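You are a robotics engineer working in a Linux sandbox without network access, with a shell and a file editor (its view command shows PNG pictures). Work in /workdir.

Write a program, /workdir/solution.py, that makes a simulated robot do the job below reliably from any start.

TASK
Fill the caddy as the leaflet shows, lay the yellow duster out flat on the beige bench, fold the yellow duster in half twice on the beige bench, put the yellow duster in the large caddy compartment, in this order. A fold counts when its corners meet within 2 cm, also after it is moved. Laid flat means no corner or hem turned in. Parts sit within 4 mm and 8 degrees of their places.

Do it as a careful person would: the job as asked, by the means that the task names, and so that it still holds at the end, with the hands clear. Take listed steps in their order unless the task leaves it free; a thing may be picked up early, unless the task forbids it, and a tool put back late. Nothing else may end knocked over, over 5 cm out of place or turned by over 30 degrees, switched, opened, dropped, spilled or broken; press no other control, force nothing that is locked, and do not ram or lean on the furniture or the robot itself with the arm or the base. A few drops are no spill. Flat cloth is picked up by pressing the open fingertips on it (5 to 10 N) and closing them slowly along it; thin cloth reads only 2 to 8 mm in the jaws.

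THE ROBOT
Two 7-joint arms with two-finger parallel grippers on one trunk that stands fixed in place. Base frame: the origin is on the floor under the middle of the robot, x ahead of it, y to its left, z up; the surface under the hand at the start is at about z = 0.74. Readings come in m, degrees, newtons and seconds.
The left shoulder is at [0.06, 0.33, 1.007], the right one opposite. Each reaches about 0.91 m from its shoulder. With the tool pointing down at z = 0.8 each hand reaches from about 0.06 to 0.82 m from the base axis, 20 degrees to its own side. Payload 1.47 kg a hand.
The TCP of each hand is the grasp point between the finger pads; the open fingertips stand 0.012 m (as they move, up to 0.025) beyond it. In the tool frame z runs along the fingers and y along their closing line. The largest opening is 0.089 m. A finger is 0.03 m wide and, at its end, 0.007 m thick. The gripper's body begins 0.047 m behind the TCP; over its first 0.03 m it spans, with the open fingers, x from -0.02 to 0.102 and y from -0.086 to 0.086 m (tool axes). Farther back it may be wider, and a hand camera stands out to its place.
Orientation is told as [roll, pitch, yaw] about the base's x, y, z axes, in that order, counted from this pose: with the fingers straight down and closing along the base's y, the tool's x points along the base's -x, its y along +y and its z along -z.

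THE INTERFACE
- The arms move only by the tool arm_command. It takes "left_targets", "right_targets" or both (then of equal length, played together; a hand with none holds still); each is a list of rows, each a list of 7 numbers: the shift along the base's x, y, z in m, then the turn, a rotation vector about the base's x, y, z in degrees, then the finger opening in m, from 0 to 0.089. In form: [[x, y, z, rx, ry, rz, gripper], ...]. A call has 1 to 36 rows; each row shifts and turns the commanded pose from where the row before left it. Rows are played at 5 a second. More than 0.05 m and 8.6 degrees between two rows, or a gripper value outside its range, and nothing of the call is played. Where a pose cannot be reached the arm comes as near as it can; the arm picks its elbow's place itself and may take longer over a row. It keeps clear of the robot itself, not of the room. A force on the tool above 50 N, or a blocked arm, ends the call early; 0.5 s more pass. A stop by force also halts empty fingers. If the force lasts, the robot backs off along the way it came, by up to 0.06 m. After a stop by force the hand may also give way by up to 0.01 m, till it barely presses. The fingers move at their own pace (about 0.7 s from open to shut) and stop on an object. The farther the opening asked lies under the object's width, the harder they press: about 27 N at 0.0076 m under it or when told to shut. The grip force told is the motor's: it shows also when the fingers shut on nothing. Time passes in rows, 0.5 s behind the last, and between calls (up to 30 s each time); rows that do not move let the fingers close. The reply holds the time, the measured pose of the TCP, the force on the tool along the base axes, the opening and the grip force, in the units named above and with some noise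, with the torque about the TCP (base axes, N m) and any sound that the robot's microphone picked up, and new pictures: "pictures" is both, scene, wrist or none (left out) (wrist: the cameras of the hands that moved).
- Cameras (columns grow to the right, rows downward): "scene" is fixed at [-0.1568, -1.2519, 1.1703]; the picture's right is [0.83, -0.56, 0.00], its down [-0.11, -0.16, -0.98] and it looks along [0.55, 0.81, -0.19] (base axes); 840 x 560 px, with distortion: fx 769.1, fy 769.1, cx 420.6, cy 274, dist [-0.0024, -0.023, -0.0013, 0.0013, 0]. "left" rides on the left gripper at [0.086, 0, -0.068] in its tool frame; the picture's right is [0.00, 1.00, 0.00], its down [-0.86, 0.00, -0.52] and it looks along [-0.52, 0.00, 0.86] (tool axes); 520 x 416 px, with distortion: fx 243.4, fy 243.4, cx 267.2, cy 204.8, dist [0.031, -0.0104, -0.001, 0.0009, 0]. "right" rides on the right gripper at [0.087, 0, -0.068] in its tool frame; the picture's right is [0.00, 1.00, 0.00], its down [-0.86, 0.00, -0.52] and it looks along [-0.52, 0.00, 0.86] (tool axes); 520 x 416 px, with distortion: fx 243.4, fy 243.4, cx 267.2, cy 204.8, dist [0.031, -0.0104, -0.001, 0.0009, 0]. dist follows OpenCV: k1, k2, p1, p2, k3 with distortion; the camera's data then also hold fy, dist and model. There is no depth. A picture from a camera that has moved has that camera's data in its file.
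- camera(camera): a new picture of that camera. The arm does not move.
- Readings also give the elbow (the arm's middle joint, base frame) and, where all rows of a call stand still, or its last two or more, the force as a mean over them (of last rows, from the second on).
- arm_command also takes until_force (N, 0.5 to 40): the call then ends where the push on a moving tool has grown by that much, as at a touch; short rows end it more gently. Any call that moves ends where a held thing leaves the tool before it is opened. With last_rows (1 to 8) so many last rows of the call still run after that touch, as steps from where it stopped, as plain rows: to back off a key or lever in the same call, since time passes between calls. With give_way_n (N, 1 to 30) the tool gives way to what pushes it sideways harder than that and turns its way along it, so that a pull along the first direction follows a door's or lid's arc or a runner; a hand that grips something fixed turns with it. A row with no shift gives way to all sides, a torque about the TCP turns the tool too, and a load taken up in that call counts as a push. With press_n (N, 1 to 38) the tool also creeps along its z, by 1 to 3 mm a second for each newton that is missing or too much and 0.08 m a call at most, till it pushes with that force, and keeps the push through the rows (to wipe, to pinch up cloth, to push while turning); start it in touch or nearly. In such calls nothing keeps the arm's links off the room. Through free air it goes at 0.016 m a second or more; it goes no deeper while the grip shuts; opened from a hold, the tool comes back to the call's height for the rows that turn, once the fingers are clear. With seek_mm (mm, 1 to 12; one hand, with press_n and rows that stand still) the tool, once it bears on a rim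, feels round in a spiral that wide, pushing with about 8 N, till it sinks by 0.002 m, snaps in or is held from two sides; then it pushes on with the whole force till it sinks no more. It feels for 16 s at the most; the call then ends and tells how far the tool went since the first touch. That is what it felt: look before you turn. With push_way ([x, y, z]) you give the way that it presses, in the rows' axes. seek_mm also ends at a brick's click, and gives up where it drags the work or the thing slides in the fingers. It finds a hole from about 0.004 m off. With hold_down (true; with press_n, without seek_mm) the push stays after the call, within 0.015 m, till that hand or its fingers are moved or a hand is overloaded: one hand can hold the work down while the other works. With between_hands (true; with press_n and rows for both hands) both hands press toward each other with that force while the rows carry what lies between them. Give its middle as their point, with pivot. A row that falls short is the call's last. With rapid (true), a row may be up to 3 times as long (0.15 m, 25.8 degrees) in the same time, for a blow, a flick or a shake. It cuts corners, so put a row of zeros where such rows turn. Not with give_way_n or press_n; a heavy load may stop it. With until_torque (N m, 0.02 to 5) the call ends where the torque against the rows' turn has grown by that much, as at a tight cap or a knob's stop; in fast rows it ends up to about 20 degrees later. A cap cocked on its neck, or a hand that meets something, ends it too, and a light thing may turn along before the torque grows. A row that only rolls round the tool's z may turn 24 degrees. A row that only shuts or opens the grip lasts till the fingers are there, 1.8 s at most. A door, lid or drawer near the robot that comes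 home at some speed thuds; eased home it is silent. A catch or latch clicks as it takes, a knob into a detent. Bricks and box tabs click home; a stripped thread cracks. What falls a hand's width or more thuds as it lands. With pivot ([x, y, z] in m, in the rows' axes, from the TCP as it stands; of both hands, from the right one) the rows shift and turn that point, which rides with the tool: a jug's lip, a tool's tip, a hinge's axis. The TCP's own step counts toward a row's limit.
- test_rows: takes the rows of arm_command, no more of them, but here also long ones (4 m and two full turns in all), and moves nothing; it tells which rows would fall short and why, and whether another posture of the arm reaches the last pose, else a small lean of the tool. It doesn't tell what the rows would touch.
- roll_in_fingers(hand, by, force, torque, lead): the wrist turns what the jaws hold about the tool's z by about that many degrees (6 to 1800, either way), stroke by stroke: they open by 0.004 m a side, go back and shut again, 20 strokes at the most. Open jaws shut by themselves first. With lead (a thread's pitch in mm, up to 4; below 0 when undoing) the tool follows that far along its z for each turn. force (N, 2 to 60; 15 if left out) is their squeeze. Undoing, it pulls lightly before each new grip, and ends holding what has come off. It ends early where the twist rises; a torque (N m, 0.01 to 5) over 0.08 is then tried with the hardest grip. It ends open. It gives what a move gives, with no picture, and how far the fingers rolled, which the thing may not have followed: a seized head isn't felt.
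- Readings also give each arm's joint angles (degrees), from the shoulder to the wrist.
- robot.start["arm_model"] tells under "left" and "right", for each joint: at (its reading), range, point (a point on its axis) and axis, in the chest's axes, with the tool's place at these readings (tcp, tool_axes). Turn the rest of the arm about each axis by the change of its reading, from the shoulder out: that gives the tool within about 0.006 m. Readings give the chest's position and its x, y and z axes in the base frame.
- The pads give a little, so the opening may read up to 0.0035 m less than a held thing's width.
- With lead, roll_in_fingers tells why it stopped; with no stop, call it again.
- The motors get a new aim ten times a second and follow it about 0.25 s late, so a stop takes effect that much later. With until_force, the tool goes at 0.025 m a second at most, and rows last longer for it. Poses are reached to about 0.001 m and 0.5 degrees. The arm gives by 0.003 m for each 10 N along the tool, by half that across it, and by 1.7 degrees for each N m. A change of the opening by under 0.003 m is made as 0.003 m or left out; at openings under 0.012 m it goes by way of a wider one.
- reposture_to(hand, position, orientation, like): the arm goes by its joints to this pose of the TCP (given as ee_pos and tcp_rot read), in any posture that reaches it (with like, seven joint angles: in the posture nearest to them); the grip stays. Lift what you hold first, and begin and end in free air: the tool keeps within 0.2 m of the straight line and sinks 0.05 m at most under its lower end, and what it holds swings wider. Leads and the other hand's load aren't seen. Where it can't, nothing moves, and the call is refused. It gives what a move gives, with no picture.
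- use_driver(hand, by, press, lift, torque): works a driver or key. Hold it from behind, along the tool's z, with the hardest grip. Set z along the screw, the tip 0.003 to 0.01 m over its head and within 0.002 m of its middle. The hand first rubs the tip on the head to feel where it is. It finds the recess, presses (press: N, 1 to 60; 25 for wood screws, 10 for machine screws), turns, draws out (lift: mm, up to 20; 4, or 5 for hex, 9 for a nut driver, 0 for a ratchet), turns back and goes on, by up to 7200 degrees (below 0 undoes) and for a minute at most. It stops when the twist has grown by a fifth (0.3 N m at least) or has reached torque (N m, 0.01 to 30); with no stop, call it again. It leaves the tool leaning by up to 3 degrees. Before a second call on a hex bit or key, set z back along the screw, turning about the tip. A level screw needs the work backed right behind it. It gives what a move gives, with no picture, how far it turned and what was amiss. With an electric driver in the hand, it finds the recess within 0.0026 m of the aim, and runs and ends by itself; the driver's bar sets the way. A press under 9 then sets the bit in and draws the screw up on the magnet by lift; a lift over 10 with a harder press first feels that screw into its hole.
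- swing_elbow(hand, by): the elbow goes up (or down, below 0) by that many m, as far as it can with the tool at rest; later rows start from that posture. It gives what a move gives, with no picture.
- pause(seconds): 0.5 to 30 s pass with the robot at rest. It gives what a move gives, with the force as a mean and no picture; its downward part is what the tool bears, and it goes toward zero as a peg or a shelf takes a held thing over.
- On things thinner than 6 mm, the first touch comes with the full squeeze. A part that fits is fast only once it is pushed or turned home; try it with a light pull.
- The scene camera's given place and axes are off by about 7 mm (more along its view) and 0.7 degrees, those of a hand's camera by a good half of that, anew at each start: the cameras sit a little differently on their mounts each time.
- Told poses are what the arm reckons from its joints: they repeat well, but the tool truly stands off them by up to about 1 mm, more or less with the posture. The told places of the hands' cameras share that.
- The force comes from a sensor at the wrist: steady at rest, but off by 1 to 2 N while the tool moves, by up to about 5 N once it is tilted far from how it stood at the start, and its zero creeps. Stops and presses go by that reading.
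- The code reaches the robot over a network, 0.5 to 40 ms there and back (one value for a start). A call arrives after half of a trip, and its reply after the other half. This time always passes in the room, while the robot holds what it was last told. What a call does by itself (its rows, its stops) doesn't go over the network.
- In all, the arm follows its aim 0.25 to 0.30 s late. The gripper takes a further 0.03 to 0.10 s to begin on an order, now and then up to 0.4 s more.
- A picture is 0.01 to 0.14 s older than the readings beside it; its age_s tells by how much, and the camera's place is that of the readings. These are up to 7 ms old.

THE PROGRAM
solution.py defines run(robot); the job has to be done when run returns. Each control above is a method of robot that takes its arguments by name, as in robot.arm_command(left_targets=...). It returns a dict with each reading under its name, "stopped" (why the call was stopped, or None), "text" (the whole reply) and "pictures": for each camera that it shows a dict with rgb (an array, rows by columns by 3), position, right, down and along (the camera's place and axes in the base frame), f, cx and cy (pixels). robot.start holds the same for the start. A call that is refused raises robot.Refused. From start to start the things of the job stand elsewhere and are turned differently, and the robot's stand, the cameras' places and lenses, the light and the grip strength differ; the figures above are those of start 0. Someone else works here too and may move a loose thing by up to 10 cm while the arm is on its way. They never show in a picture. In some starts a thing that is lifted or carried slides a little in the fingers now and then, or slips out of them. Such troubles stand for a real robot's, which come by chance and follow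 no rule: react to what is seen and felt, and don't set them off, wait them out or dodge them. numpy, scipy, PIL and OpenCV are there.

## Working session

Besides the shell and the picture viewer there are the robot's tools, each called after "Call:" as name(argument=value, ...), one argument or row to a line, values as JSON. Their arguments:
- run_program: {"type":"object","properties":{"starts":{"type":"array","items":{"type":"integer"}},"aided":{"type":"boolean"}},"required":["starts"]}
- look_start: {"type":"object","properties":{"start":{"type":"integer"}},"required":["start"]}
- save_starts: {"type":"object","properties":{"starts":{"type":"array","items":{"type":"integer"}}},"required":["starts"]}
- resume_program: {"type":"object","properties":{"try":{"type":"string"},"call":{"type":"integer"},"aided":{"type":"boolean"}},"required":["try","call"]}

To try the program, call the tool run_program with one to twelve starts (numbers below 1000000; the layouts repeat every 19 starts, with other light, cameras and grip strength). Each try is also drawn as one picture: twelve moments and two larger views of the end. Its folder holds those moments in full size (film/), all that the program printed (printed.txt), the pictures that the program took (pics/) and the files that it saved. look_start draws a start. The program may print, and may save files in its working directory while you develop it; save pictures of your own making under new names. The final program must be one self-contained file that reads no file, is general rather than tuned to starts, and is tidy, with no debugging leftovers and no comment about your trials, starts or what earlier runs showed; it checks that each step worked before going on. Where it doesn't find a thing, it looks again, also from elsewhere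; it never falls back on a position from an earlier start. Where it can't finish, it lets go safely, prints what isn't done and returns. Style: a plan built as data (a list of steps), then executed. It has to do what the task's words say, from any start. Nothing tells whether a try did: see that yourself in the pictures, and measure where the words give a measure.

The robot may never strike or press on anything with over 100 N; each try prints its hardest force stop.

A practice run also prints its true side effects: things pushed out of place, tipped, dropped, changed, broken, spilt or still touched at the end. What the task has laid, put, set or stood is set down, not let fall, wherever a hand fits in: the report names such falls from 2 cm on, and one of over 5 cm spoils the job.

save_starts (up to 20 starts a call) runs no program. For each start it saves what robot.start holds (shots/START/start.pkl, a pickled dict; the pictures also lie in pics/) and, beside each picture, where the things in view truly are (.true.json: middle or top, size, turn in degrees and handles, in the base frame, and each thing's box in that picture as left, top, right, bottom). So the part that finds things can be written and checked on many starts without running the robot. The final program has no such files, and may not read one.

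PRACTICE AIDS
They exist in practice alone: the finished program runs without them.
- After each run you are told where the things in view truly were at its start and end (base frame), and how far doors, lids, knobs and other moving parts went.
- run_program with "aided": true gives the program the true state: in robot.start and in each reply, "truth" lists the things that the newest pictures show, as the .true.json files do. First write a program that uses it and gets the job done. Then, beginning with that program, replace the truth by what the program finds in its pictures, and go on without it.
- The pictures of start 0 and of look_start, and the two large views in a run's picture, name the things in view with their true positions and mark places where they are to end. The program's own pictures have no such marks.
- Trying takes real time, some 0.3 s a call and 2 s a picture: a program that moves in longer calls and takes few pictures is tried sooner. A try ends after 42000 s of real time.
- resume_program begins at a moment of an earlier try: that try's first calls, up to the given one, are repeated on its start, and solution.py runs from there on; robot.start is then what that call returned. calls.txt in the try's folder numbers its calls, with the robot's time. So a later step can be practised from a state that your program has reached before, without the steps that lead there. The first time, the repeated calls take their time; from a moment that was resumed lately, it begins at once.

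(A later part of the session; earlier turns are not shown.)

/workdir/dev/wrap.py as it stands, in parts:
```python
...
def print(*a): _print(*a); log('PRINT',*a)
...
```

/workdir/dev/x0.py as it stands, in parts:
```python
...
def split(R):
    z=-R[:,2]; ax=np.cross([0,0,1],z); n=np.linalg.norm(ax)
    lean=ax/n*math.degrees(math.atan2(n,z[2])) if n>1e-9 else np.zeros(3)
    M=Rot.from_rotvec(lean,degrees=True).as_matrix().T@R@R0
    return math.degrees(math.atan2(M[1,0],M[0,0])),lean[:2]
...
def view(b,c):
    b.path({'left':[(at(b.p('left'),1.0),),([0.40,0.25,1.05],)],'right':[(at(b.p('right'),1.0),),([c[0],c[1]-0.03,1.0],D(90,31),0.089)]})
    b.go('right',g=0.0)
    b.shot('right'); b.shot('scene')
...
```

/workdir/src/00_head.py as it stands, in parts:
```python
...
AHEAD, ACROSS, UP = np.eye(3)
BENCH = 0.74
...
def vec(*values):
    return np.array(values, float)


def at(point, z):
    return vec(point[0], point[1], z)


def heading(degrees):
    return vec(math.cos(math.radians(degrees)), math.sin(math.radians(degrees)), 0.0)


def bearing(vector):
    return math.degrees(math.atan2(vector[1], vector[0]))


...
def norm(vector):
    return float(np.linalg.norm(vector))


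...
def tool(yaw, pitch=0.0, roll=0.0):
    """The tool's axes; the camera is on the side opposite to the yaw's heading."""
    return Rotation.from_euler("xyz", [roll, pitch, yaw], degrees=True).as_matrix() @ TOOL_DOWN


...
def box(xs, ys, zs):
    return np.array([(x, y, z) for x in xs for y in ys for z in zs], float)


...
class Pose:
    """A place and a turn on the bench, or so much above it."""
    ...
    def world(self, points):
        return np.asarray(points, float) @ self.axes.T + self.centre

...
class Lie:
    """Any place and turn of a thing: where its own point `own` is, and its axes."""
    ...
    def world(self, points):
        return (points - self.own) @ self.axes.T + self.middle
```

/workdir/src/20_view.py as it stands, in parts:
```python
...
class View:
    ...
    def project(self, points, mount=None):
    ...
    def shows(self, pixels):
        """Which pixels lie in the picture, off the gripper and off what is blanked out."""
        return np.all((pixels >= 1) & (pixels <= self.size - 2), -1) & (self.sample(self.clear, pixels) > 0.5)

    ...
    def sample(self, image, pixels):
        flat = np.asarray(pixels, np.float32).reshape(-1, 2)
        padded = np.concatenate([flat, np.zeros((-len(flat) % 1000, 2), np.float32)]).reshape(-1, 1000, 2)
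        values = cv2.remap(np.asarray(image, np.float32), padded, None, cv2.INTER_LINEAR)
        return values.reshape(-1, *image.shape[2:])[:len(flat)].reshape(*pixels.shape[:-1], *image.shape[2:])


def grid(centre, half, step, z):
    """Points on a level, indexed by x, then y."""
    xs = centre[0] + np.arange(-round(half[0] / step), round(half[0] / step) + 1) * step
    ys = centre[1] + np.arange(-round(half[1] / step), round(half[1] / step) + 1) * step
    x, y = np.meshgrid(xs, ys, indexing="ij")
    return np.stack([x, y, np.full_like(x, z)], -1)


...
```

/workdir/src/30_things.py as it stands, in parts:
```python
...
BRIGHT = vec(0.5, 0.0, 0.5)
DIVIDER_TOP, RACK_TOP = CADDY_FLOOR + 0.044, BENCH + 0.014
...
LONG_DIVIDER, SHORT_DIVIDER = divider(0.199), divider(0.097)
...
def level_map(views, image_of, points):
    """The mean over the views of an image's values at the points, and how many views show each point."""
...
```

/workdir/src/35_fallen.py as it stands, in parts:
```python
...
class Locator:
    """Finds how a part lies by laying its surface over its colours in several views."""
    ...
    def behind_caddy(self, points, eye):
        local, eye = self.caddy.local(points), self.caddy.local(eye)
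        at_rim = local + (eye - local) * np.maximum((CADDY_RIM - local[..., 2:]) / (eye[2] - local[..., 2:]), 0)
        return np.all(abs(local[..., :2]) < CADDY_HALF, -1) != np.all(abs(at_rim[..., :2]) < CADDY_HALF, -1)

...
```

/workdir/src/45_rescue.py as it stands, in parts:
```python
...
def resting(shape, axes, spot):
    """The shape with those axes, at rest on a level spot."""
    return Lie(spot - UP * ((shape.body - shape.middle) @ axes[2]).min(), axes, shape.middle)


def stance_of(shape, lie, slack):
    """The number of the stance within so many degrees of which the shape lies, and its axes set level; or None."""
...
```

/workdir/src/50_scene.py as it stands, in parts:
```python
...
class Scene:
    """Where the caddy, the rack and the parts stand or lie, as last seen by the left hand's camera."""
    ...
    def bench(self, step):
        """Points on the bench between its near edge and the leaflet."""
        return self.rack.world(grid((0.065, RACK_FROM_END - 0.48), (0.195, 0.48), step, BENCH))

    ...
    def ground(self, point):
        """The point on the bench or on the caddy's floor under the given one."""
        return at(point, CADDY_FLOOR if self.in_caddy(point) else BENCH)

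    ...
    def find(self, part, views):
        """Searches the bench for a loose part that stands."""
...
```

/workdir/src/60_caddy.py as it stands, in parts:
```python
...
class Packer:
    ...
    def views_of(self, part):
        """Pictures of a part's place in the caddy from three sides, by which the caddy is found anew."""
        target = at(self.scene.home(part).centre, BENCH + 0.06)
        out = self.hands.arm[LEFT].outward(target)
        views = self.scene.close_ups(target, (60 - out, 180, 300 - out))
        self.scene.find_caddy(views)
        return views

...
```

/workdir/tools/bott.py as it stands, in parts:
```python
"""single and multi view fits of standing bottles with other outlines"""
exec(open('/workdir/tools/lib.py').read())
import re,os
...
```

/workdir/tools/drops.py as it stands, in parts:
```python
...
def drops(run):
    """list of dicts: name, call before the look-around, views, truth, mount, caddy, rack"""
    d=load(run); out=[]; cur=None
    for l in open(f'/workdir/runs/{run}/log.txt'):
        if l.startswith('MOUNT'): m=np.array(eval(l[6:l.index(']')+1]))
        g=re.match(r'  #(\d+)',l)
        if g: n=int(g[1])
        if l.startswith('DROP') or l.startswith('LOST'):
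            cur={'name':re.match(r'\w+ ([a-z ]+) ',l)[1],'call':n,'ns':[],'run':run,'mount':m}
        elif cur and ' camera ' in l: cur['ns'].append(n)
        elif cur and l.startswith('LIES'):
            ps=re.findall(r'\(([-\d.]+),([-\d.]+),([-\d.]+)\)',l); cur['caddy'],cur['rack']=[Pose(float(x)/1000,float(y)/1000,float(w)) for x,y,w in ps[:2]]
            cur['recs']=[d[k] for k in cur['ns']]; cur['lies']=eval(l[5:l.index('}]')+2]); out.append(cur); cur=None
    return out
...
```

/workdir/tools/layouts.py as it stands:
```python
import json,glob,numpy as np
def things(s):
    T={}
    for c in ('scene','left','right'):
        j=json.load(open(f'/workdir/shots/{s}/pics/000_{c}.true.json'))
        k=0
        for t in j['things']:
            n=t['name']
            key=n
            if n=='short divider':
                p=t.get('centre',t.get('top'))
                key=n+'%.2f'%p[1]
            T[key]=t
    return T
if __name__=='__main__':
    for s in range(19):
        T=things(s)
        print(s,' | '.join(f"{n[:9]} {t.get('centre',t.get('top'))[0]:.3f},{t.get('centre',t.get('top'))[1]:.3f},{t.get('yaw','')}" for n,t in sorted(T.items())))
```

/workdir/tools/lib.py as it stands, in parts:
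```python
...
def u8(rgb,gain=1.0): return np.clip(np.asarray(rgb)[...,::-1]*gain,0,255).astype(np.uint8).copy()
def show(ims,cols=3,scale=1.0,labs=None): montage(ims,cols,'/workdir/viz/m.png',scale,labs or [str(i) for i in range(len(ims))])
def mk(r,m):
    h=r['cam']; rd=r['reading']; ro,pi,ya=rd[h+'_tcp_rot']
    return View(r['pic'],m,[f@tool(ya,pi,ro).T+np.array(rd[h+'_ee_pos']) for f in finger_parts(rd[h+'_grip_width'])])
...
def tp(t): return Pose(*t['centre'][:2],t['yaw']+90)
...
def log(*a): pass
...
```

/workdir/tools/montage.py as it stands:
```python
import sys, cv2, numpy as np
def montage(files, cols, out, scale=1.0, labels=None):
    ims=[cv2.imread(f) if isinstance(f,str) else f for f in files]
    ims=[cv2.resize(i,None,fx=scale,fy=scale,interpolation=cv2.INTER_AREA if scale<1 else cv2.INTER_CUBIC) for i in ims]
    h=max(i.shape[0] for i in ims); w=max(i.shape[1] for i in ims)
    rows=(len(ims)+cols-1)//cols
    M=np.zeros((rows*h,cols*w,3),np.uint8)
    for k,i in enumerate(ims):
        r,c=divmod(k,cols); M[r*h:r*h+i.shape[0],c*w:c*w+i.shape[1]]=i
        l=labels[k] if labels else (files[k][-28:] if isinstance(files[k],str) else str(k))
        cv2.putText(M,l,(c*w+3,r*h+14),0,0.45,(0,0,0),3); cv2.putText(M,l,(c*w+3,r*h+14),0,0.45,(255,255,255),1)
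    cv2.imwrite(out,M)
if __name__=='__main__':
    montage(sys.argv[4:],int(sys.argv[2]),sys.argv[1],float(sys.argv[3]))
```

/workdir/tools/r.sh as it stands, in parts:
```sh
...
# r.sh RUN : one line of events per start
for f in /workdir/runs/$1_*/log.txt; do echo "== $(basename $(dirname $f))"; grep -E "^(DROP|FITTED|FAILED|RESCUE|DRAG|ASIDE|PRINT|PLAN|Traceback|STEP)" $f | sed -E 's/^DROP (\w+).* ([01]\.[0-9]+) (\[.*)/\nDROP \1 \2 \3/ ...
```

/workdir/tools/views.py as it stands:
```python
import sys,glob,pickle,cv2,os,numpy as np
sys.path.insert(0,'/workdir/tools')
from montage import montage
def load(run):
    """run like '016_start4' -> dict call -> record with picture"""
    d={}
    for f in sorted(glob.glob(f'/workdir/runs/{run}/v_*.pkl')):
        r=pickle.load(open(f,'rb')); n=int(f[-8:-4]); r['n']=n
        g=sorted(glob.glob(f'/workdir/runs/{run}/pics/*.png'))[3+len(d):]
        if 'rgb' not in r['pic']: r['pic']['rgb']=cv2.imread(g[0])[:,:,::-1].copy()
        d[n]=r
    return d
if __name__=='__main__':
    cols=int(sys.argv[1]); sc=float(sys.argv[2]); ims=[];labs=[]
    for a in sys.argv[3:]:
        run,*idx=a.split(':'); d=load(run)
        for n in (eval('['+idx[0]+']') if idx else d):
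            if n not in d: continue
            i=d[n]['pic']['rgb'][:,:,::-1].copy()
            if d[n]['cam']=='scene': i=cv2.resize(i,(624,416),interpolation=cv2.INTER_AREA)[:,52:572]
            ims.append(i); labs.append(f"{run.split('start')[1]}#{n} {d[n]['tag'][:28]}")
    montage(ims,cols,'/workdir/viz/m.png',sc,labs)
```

```bash
cd /workdir && cat > tools/chamf.py <<'EOF'
"""collects flat dividers from the logs, re-locates them, caches (views, lie)"""
exec(open('/workdir/tools/lib.py').read())
import re,os,ast
out=[]
for run in sorted(os.listdir('/workdir/runs')):
    if run[:3] not in sys.argv[1].split(','): continue
    L=open(f'/workdir/runs/{run}/log.txt').read().split('\n'); cams=[]; last=None
    for l in L:
        if l.startswith('MOUNT'): mount=np.array(ast.literal_eval(l[6:l.index(']')+1])); nums=re.findall(r'\(([-\d.]+),([-\d.]+),([-\d.]+)\)',l); rack=Pose(float(nums[1][0])/1000,float(nums[1][1])/1000,float(nums[1][2]))
        m=re.match(r'  #(\d+) camera left (.*)',l)
        if m: cams.append((int(m[1]),m[2]))
        m=re.match(r'STUDY (.*divider) at \[(.*?)\].*tilt (\d+)/',l)
        if m and abs(int(m[3])-90)<8:
            c=np.array(m[2].split(),float)
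            if last is not None and norm(c-last)<0.008: continue
            last=c; ns=[n for n,t in cams[-5:] if 'close_ups' in t]
            recs=[pickle.load(open(f'/workdir/runs/{run}/v_{n:04d}.pkl','rb')) for n in ns]
            cad=[tp(t) for r in recs for t in r['truth'] if t['name']=='caddy'][0]
            shape=LONG_DIVIDER if 'long' in m[1] else SHORT_DIVIDER
            S=Scene(None); S.caddy,S.rack=cad,rack
            views=[mk(r,mount) for r in recs]
            lie=Locator(shape,views,cad,S.bench(0.015).reshape(-1,3)).find(grid(c,(0.03,0.03),0.004,BENCH))
            if lie is None: print(run,'none'); continue
            st,axes=stance_of(shape,lie,7); lie=resting(shape,axes,at(lie.middle,S.ground(lie.middle)[2] if lie.middle[2]<0.751 else RACK_TOP))
            out.append(dict(run=run,ns=ns,mount=mount,long='long' in m[1],lie=(lie.middle,lie.axes),caddy=(cad.x,cad.y,cad.yaw)))
            print(run,ns,m[1],np.round(lie.middle,4),flush=True)
pickle.dump(out,open('/workdir/viz/flat.pkl','wb'))
EOF
python tools/chamf.py 066,067 2>&1 | tail -30
```

```text
067_start155 [214, 217, 220, 223, 226] far short divider [0.5965 0.3912 0.7445]
067_start155 [258, 261, 264, 267, 270] far short divider [0.6075 0.3922 0.7445]
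067_start156 [101, 104, 107, 110, 113] long divider [0.607  0.3835 0.7445]
067_start156 [145, 148, 151, 154, 157] long divider [0.6208 0.3974 0.7445]
067_start156 [189, 192, 195, 198, 201] long divider [0.6322 0.4083 0.7445]
067_start156 [233, 236, 239, 242, 245] long divider [0.6432 0.4204 0.7445]
067_start156 [277, 280, 283, 286, 289] long divider [0.6571 0.431  0.7445]
067_start156 [321, 324, 327, 330, 333] long divider [0.6687 0.4427 0.7445]
067_start156 [409, 412, 415, 418, 421] long divider [0.6773 0.4465 0.7445]
067_start156 [497, 500, 503, 506, 509] long divider [0.6877 0.4496 0.7445]
067_start156 [560, 563, 566, 569, 572] long divider [0.6775 0.4501 0.7445]
067_start157 [62, 65, 68, 71, 74] long divider [0.6825 0.3872 0.7713]
067_start157 [1017, 1020, 1023, 1026, 1029] near short divider [0.6286 0.4492 0.8027]
067_start158 [101, 104, 107, 110, 113] far short divider [0.5158 0.1825 0.7445]
067_start158 [133, 136, 139, 142, 145] far short divider [0.4831 0.1728 0.7445]
067_start158 [156, 159, 162, 165, 168] far short divider [0.5204 0.1726 0.7445]
067_start158 [179, 182, 185, 188, 191] far short divider [0.485  0.1722 0.7445]
067_start158 [202, 205, 208, 211, 214] far short divider [0.5205 0.1724 0.7445]
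067_start158 [225, 228, 231, 234, 237] far short divider [0.485  0.1717 0.7445]
067_start158 [248, 251, 254, 257, 260] far short divider [0.5213 0.1712 0.7445]
067_start159 [109, 112, 115, 118, 121] far short divider [0.6789 0.326  0.7445]
067_start159 [132, 135, 138, 141, 144] far short divider [0.6475 0.3083 0.7445]
067_start159 [155, 158, 161, 164, 167] far short divider [0.6827 0.3174 0.7445]
067_start159 [178, 181, 184, 187, 190] far short divider [0.6467 0.3083 0.7445]
067_start159 [201, 204, 207, 210, 213] far short divider [0.6834 0.3175 0.7445]
067_start159 [224, 227, 230, 233, 236] far short divider [0.6488 0.308  0.7445]
067_start159 [247, 250, 253, 256, 259] far short divider [0.6819 0.3163 0.7445]
067_start160 [130, 133, 136, 139] near short divider [0.7259 0.3187 0.7714]
067_start160 [150, 153, 156, 159, 162] near short divider [0.7056 0.3127 0.7445]
067_start160 [173, 176, 179, 182, 185] near short divider [0.6878 0.3105 0.7445]
```

```bash
cd /workdir && cat > tools/chamf2.py <<'EOF'
exec(open('/workdir/tools/lib.py').read())
D=pickle.load(open('/workdir/viz/flat.pkl','rb'))
ims=[];labs=[]
for i,d in enumerate(D):
    if i not in (0,2,6,13,14,15,20,21,22,28,29): continue
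    shape=LONG_DIVIDER if d['long'] else SHORT_DIVIDER; lie=Lie(*d['lie'],shape.middle); half=shape.body[:,1].max()
    views=[mk(pickle.load(open(f"/workdir/runs/{d['run']}/v_{n:04d}.pkl",'rb')),d['mount']) for n in d['ns']]
    ys=np.concatenate([np.arange(-half-0.006,-half+0.01,0.00025),np.arange(half-0.01,half+0.006,0.00025)])
    pts=np.array([[(0.0015*np.sign(lie.axes[2,0]),y,shape.middle[2]+z) for y in ys] for z in np.arange(0.028,-0.028,-0.00025)])
    W=lie.world(pts); tot=0;cnt=0
    for v in views:
        px=v.project(W); s=v.shows(px)[...,None]; tot=tot+s*v.sample(v.rgb,px); cnt=cnt+s
    ims.append(u8(tot/np.maximum(cnt,1))); labs.append(f"{i} {d['run'][-3:]}")
show(ims,11,1.0,labs)
EOF
python tools/chamf2.py
```

```text
(no output)
```

View /workdir/viz/m.png

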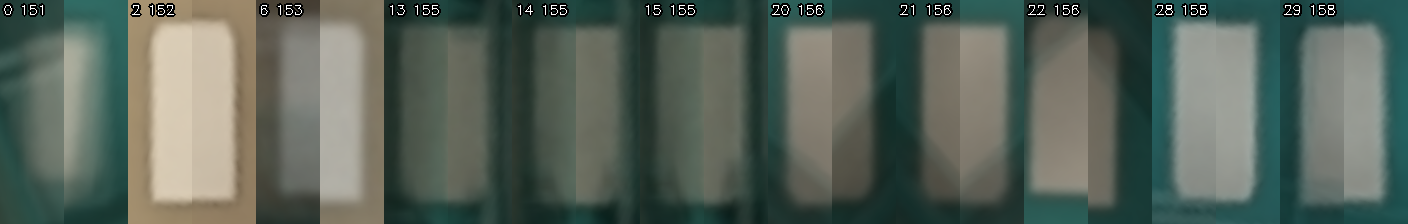

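```bash
cd /workdir && cat > tools/chamf3.py <<'EOF'
exec(open('/workdir/tools/lib.py').read())
D=pickle.load(open('/workdir/viz/flat.pkl','rb'))
def squareness(shape,views,lie,side,a=0.001,b=0.0195):
    half,spread=shape.body[:,1].max(),vec(-0.001,0,0.001)
    patches=[box([0.0015*lie.axes[2,0]],np.outer((-1,1),half-inset+spread).ravel(),shape.middle[2]+side*(height+spread)) for inset in (a,a+0.005) for height in (b,b-0.007)]
    corner,end,edge,inner=level_map(views,lambda view:np.log(view.rgb@BRIGHT+5),lie.world(np.array(patches)))[0].mean(1)
    return corner-end-edge+inner
for i,d in enumerate(D):
    shape=LONG_DIVIDER if d['long'] else SHORT_DIVIDER; lie=Lie(*d['lie'],shape.middle)
    if lie.middle[2]>0.76: continue
    views=[mk(pickle.load(open(f"/workdir/runs/{d['run']}/v_{n:04d}.pkl",'rb')),d['mount']) for n in d['ns']]
    sgn=np.sign(lie.axes[:,2]@heading(20))
    print(i,d['run'][2:3],d['run'][-3:],'L' if d['long'] else 's',int(sgn),*[f"{100*sgn*(squareness(shape,views,lie,1,a,b)-squareness(shape,views,lie,-1,a,b)):5.1f}" for a,b in ((0.001,0.0195),(0.0005,0.02),(0.0,0.0195),(0.0015,0.0195),(0.001,0.0205))],end=' | ' if i%2 else '\n')
EOF
python tools/chamf3.py
```

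```text
2 6 152 s -1   6.5   9.1   6.1   5.3  10.2
3 6 153 L -1   0.7   4.3   2.8   0.1   6.1 | 4 6 153 L -1   6.1   6.2   6.2   5.6   5.0
5 6 153 L 1   0.5   2.6   1.8  -0.0   3.5 | 6 6 153 L -1   7.6   6.3   3.1   8.1   8.7
7 6 153 L 1   2.1  -1.6  -2.3   3.4  -2.2 | 8 6 155 s -1   0.1  10.8  12.9  -6.5   7.9
9 6 155 s 1  14.0  20.8  15.9  12.0  25.1 | 10 6 155 s -1   7.0   9.0   9.9   6.7   8.8
11 6 155 s -1   4.1   8.7   6.0   4.8  11.1 | 12 7 153 L 1   1.0   1.1   0.1   1.7   1.3
13 7 155 s -1 -16.3 -19.0 -14.3 -15.2 -24.2 | 14 7 155 s -1 -20.6 -13.6 -12.2 -24.1 -12.6
15 7 155 s -1 -14.7 -11.1 -11.0 -15.8 -11.4 | 16 7 155 s -1   1.5   4.1   5.8  -1.7   1.2
17 7 156 L 1  -9.9 -23.2 -24.5  -1.6 -19.9 | 18 7 156 L -1 -15.5 -17.5 -15.3 -13.9 -17.0
19 7 156 L -1  -8.2 -11.4  -9.3  -6.5 -13.5 | 20 7 156 L -1   1.6  -0.7  -0.5   2.8  -1.3
21 7 156 L -1  16.2  13.1  14.3  16.9  12.5 | 22 7 156 L 1  10.6  16.5  15.3   8.1  16.5
23 7 156 L 1  16.3  18.4  19.2  14.2  16.9 | 24 7 156 L -1   4.8   1.7   0.2   6.9   2.4
25 7 156 L 1   8.1   9.9  11.0   5.7  10.7 | 28 7 158 s -1 -10.9 -13.5  -8.8  -8.5 -16.1
29 7 158 s 1 -13.4 -18.4 -19.4 -10.0 -15.6 | 30 7 158 s -1 -15.5 -20.6 -23.1 -11.2 -17.3
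31 7 158 s 1 -16.7 -20.0 -19.7 -14.8 -18.0 | 32 7 158 s 1 -19.5 -26.1 -23.8 -14.0 -23.7
33 7 158 s 1 -18.8 -17.2 -18.5 -15.9 -16.7 | 34 7 158 s -1 -20.4 -23.0 -25.0 -14.6 -19.3
35 7 159 s -1   8.8   8.9   8.3   8.2   8.5 | 36 7 159 s 1   6.7  10.3   9.2   5.6  10.3
37 7 159 s -1   0.9   3.7   2.5   0.4   4.5 | 38 7 159 s 1   4.6   9.8   9.1   2.8   9.6
39 7 159 s -1   3.4   6.3   3.9   2.6   6.9 | 40 7 159 s 1   5.1   8.7   7.6   4.2   8.9
41 7 159 s 1  -0.9   3.8   0.4  -1.9   5.4 | 43 7 160 s 1  -2.0  -2.2  -6.0   1.1   0.8 | 44 7 160 s 1  23.5  30.7  25.0  20.2  37.7
```

```bash
cd /workdir && cat > tools/chamf3.py <<'EOF'
exec(open('/workdir/tools/lib.py').read())
D=pickle.load(open('/workdir/viz/flat.pkl','rb'))
def tops(shape,views,lie,caddy,sig,norm_=True,mean=False):
    half=shape.body[:,1].max(); steps=np.arange(-0.005,0.0051,0.0005); L=Locator.__new__(Locator); L.caddy=caddy; total=0
    for end in (-1,1):
        pts=lie.world(np.array([box([0.0015*lie.axes[2,0]],end*(half+steps),shape.middle[2]+side*(0.022+steps)).reshape(21,21,3) for side in (1,-1)]))
        vs=[v for v in views if v.shows(v.project(pts)).all() and not L.behind_caddy(pts[:,10,10],v.eye).any()]
        ims=[v.sample(v.rgb@BRIGHT,v.project(pts)) for v in vs]
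        if mean and ims: ims=[np.mean(ims,0)]*len(ims)
        for im in ims:
            im=np.log(im+5)
            c=ndimage.gaussian_filter(im,(0,sig,sig),order=(0,1,1))[:,5:-5,5:-5].max((1,2))
            e=-ndimage.gaussian_filter(im,(0,sig,sig),order=(0,0,1))[:,:4,5:-5].min((1,2))
            if norm_: c=c/np.maximum(e,0.01)*e.min()
            total+=c[0]-c[1]
    return total
for i,d in enumerate(D):
    shape=LONG_DIVIDER if d['long'] else SHORT_DIVIDER; lie=Lie(*d['lie'],shape.middle)
    if lie.middle[2]>0.76: continue
    views=[mk(pickle.load(open(f"/workdir/runs/{d['run']}/v_{n:04d}.pkl",'rb')),d['mount']) for n in d['ns']]
    sgn=np.sign(lie.axes[:,2]@heading(20))
    print(i,d['run'][2:3],d['run'][-3:],'L' if d['long'] else 's',round(bearing(sgn*lie.axes[:,2])),*[f"{1000*sgn*tops(shape,views,lie,Pose(*d['caddy']),*a):4.0f}" for a in ((1.2,False),(1.2,True),(2,False),(2,True),(1.5,False,True),(1.5,True,True))],end=' | ' if i%2 else '\n')
EOF
python tools/chamf3.py
```

```text
2 6 152 s 64   84   21   35    5   62   12
3 6 153 L 0   10   16   -5   -2  -22    4 | 4 6 153 L 0   33  -29   23  -20   20  -29
5 6 153 L -1   -6   -8    0   -3    2  -13 | 6 6 153 L -1    8   12    5    8   17   15
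7 6 153 L 6   -0    5    6    9   15   10 | 8 6 155 s 3   61  -40   51   -6  -24  -36
9 6 155 s 4   68   -6   25  -19   47   10 | 10 6 155 s 6   89   -5   41   -9   14    3
11 6 155 s 3   69  -33   45  -19   24  -25 | 12 7 153 L 0   -2   26   -7   15  -14    5
13 7 155 s 2   58   81   25   33   51   49 | 14 7 155 s 2   38  -25   29  -16    3  -51
15 7 155 s 1  144   83   66   30   13  -21 | 16 7 155 s 2   18  -48   15  -23   17  -31
17 7 156 L 47  -30   -7  -22   -5  -13   -3 | 18 7 156 L 47  -43  -19  -21   -5  -20   -9
19 7 156 L 47   -7    2    0    2  -42  -39 | 20 7 156 L 41   33   38   15   14    5    8
21 7 156 L 41    8    8   -3   -2  -57  -44 | 22 7 156 L 39   76   79   47   46   49   51
23 7 156 L 35   44   53   23   27   12   25 | 24 7 156 L 26   65   76   25   32   35   50
25 7 156 L 21  -68   -4  -36    2  -42    1 | 28 7 158 s 95 -141  -72  -60  -29   19   46
29 7 158 s 94  -38   63  -33   18   25   33 | 30 7 158 s 94   44   79   -5   22   28   13
31 7 158 s 93  -62   23  -50   -9   39   35 | 32 7 158 s 93  -68  -30  -39  -14   52   25
33 7 158 s 93 -106  -30  -44  -10   34   20 | 34 7 158 s 93  -15  -29  -13  -12   26  -20
35 7 159 s 108   -2   -8   -2   -6  -10    1 | 36 7 159 s 109   -4  -12   -3   -8  -15   -6
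37 7 159 s 107   10    2    4    0    3   10 | 38 7 159 s 108  -13  -20   -8  -12  -27  -16
39 7 159 s 107   20   13   12    8   21   27 | 40 7 159 s 109    1  -10    1   -7  -17   -7
41 7 159 s 107   12   -8   10   -3    7   13 | 43 7 160 s 0 -106  -25  -71  -13  -58   -1 | 44 7 160 s -4 -246  -76 -133  -27  -65   37
```

```bash
cd /workdir && grep -h -B1 -E "^INHAND .*divider (gripped|lifted)" runs/06[67]_*/log.txt runs/070*/log.txt | grep -c "tilt 9\|tilt 8"; for f in runs/06[67]_*/log.txt; do grep -H -B1 -E "^INHAND .*divider gripped.*tilt (9|8)[0-9].* w 0.04" $f | grep camera | sed -E 's/runs\/(.*)\/log.txt-  #([0-9]+).*/\1:\2/' | head -4; done | tr '\n' ' '; grep -E "camera" runs/070*/log.txt | head -4; cat dev/r.py | head -30
```

```text
47
066_start153:418 067_start157:80   #1 camera left truth
  #2 camera left truth
  #8 camera left truth
  #12 camera left truth
def run(robot):
    H,S,F=tscene(robot,Pose(0.6156,0.3517,0.58),Pose(0.4616,0.3592,0)); H.aim[LEFT].opening=0.056
    def truth():
        H.look(LEFT); t=TRUTH['long divider']; return np.array(t['centre']),t['yaw'],t['tilt'],TRUTH['caddy']['centre'][:2]
    axes=H.aim[LEFT].axes; y0=truth()[1]; yaw0=yaw_and_lean(axes)[0]
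    for pitch,shut in ((15,0.042),(30,0.042),(-15,0.042),(-30,0.042),(40,0.042),(20,0.036),(30,0.0),(-20,0.036),(10,0.042)):
        c,y,tilt,cad=truth(); start=0.054
        if abs(tilt-90)>3: log('X tilted'); break
        A=tool(yaw0+wrap(y-y0,180),pitch); low=gripper_corners(vec(0,0,0),A,start)[:8]; low=low[np.argsort(low[:,2])[:2]].mean(0)
        p=at(c,0.743)-low
        H.go(LEFT,Aim(p+UP*0.03,A,start),Aim(),Aim(),Aim())
        H.go(LEFT,Aim(p+UP*0.007),step=0.004); H.go(LEFT,Aim(p-UP*0.007),step=0.001,until_force=2.5)
        z0=H.place(LEFT)[2]-p[2]; q=H.aim[LEFT].place
        H.go(LEFT,*[Aim(q-A[:,2]*(tip_length(0.044)-tip_length(start)),None,shut)]*4)
        w=H.width(LEFT),H.squeeze(LEFT),float(round(H.place(LEFT)[2]-p[2],4)),float(H.force(LEFT)[2])
        H.shift(LEFT,UP*0.02,step=0.005); c2,_,t2,cad2=truth()
        log('X',pitch,shut,round(z0,4),w,'lifted',H.width(LEFT),H.squeeze(LEFT),np.round((c2-c)*1000),t2,np.round((np.array(cad2)-cad)*1000))
        H.shift(LEFT,-UP*0.019,step=0.004); H.grip([LEFT],0.056); H.shift(LEFT,UP*0.04)
```

```bash
cd /workdir && grep -E "^X" runs/070*/log.txt | cut -c1-150; for f in runs/06[67]_*/log.txt; do grep -H -B1 -E "^INHAND .*divider gripped.*tilt (9|8)[0-9]" $f | grep camera | sed -E 's/runs\/(.*)\/log.txt-  #([0-9]+).*/\1:\2/' | head -2; done | tr '\n' ' '; cat tools/views.py | tail -15
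```

```text
X 15 0.042 0.0009 (0.044, 17.3, 0.0018, 2.83) lifted 0.044 17.2 [ 0.  1. 20.] 90 [0. 0.]
X 30 0.042 0.0002 (0.044, 17.6, 0.0015, 0.75) lifted 0.044 17.1 [ 1.  1. 21.] 90 [1. 0.]
X -15 0.042 0.0005 (0.044, 18.0, 0.0021, 0.29) lifted 0.044 18.6 [ 0.  1. 20.] 89 [-1.  0.]
X -30 0.042 0.0078 (0.0419, 0.0, 0.0083, 2.22) lifted 0.0419 0.1 [-1.  0.  0.] 90 [0. 1.]
X 40 0.042 -0.0 (0.044, 18.5, 0.001, 0.6) lifted 0.044 18.1 [ 1.  0. 20.] 90 [0. 0.]
X 20 0.036 0.0003 (0.044, 18.6, 0.0018, 0.95) lifted 0.044 19.1 [ 0.  1. 21.] 90 [1. 1.]
X 30 0.0 -0.0 (0.044, 27.5, 0.0014, 0.97) lifted 0.044 27.7 [ 0.  0. 21.] 90 [0. 0.]
X -20 0.036 0.0006 (0.044, 16.9, 0.002, 0.8) lifted 0.044 16.8 [ 0.  0. 20.] 90 [0. 0.]
X 10 0.042 0.0007 (0.044, 18.7, 0.0021, 1.28) lifted 0.044 17.4 [ 0.  1. 21.] 90 [0. 0.]
066_start151:763 066_start153:198 066_start153:242 066_start155:145 066_start155:189 067_start155:145 067_start155:189 067_start156:120 067_start156:164 067_start157:80 067_start157:1035         r=pickle.load(open(f,'rb')); n=int(f[-8:-4]); r['n']=n
        g=sorted(glob.glob(f'/workdir/runs/{run}/pics/*.png'))[3+len(d):]
        if 'rgb' not in r['pic']: r['pic']['rgb']=cv2.imread(g[0])[:,:,::-1].copy()
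        d[n]=r
    return d
if __name__=='__main__':
    cols=int(sys.argv[1]); sc=float(sys.argv[2]); ims=[];labs=[]
    for a in sys.argv[3:]:
        run,*idx=a.split(':'); d=load(run)
        for n in (eval('['+idx[0]+']') if idx else d):
            if n not in d: continue
            i=d[n]['pic']['rgb'][:,:,::-1].copy()
            if d[n]['cam']=='scene': i=cv2.resize(i,(624,416),interpolation=cv2.INTER_AREA)[:,52:572]
            ims.append(i); labs.append(f"{run.split('start')[1]}#{n} {d[n]['tag'][:28]}")
    montage(ims,cols,'/workdir/viz/m.png',sc,labs)
```

```bash
cd /workdir && python tools/views.py 3 0.8 066_start151:763 066_start153:198 067_start155:145 067_start156:120 067_start157:80,1035
```

```text
(no output)
```

View /workdir/viz/m.png

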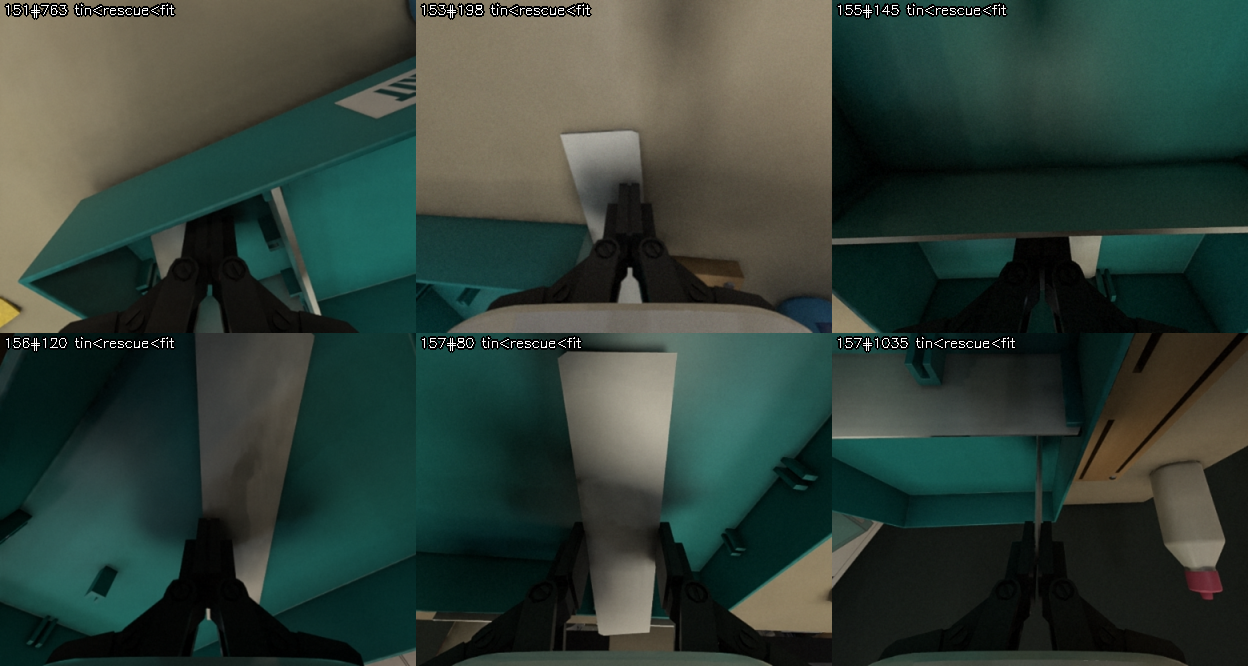

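```bash
cd /workdir && cat > tools/chamf4.py <<'EOF'
exec(open('/workdir/tools/lib.py').read())
import re,ast
def mount_of(run):
    l=[l for l in open(f'/workdir/runs/{run}/log.txt') if l.startswith('MOUNT')][0]; return np.array(ast.literal_eval(l[6:l.index(']')+1]))
def foot_side(view,end,axes):
    """Toward which of its sides, along the axes' y, a divider's end has its corner cut off: above 0 or below."""
    patch=grid((0,0),(0.016,0.028),0.00025,0.0)@axes.T+end
    colours=np.log(view.sample(view.rgb,view.project(patch))+10)
    edges=np.float32(sum(ndimage.gaussian_gradient_magnitude(c,1.5) for c in np.moveaxis(colours,2,0)))
    outline=np.zeros((61,185),np.float32)
    cv2.polylines(outline,[np.int32([(4,0),(4,56),(CZ,56),(180,56-CY),(180,0)])],False,1)
    one,other=(cv2.matchTemplate(edges,k,cv2.TM_CCORR).max() for k in (outline,outline[:,::-1]))
    return (one-other)/(one+other)*100,u8(np.exp(colours)-10)
cases=[('067_start157',80,'067_start157'),('066_start153',198,'066_start153'),('066_start153',418,'066_start153')]+[('070_start156',n,'067_start156') for n in load('070_start156')]
ims=[];labs=[]
for run,n,mr in cases:
    r=pickle.load(open(f'/workdir/runs/{run}/v_{n:04d}.pkl','rb'))
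    if not r['reading']: continue
    v=mk(r,mount_of(mr)); t=[t for t in r['truth'] if t['name']=='long divider'][0]
    ro,pi,ya=r['reading']['left_tcp_rot']; A=tool(ya,pi,ro); x=heading(t['yaw']); x=x*np.sign(x@A[:,0]); axes=np.column_stack([x,np.cross(-UP,x),-UP])
    end=np.array(t['centre'])+0.0995*x+UP*0.0015
    if not v.shows(v.project(end+0.004*x)): continue
    res=[]
    for CZ,CY in ((164,8),(168,8),(160,6),(168,12)):
        s,im=foot_side(v,end,axes); res.append(s)
    print(run,n,round(pi),np.round(res,1)); ims.append(im); labs.append(str(n))
show(ims[:12],6,1.0,labs)
EOF
python tools/chamf4.py
```

```text
Traceback (most recent call last):
  File "/workdir/tools/chamf4.py", line 22, in <module>
    if not v.shows(v.project(end+0.004*x)): continue
           ~~~~~~~^^^^^^^^^^^^^^^^^^^^^^^^
  File "/workdir/src/20_view.py", line 66, in shows
    return np.all((pixels >= 1) & (pixels <= self.size - 2), -1) & (self.sample(self.clear, pixels) > 0.5)
                                                                    ~~~~~~~~~~~^^^^^^^^^^^^^^^^^^^^
  File "/workdir/src/20_view.py", line 76, in sample
    return values.reshape(-1, *image.shape[2:])[:len(flat)].reshape(*pixels.shape[:-1], *image.shape[2:])
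           ~~~~~~~~~~~~~~~~~~~~~~~~~~~~~~~~~~~~~~~~~~~~~~~~~~~~~~~~^^^^^^^^^^^^^^^^^^^^^^^^^^^^^^^^^^^^^^
TypeError: reshape() takes exactly 1 argument (0 given)
```

View /workdir/viz/m.png

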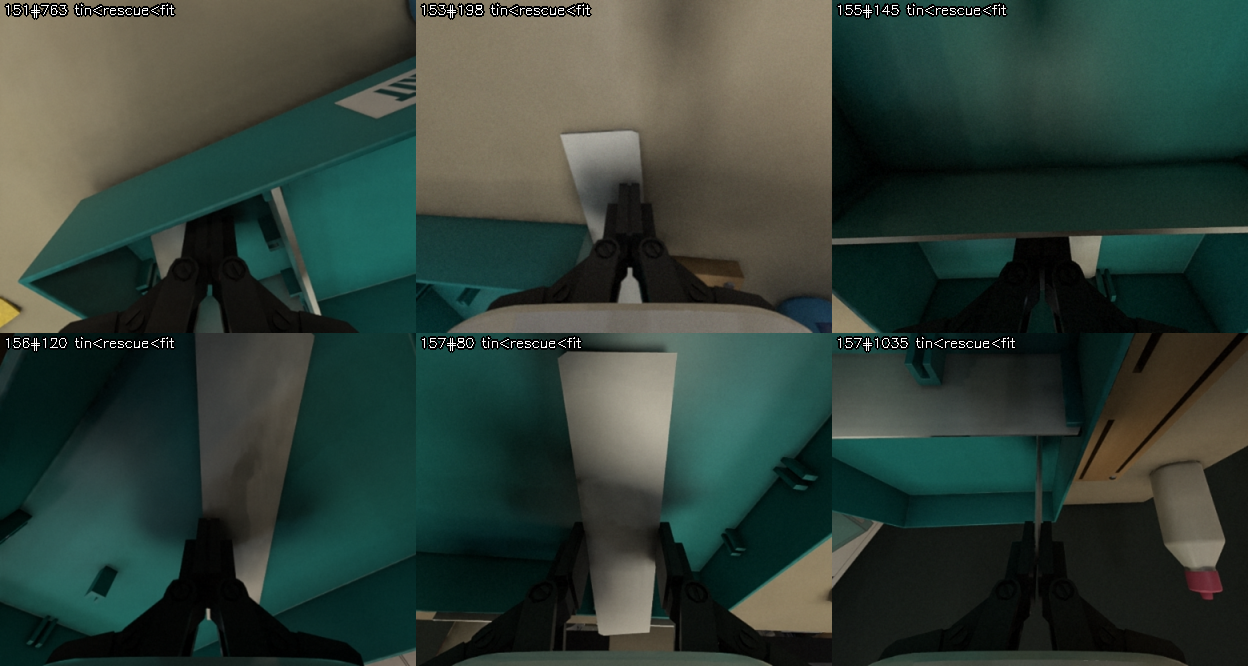

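```bash
cd /workdir && sed -i 's/v.shows(v.project(end+0.004\*x))/v.shows(v.project([end+0.004*x]))[0]/' tools/chamf4.py && python tools/chamf4.py
```

```text
066_start153 198 0 [3.1 2.8 3.1 2.4]
066_start153 418 0 [2.2 1.8 2.3 1.9]
070_start156 8 15 [4.9 3.8 4.5 4.3]
070_start156 12 15 [4.5 3.7 4.5 3.7]
070_start156 18 30 [5.4 4.4 5.3 5.5]
070_start156 22 30 [3.7 2.9 3.5 3.9]
070_start156 48 40 [5.  4.2 4.7 5.2]
070_start156 52 40 [2.9 2.5 2.8 2.7]
070_start156 58 20 [5.3 4.4 5.1 5.1]
070_start156 62 20 [3.9 3.2 3.8 3.4]
070_start156 68 30 [5.1 4.1 4.9 5.1]
070_start156 72 30 [3.9 3.2 3.6 4. ]
070_start156 88 10 [4.7 3.6 4.5 4.4]
```

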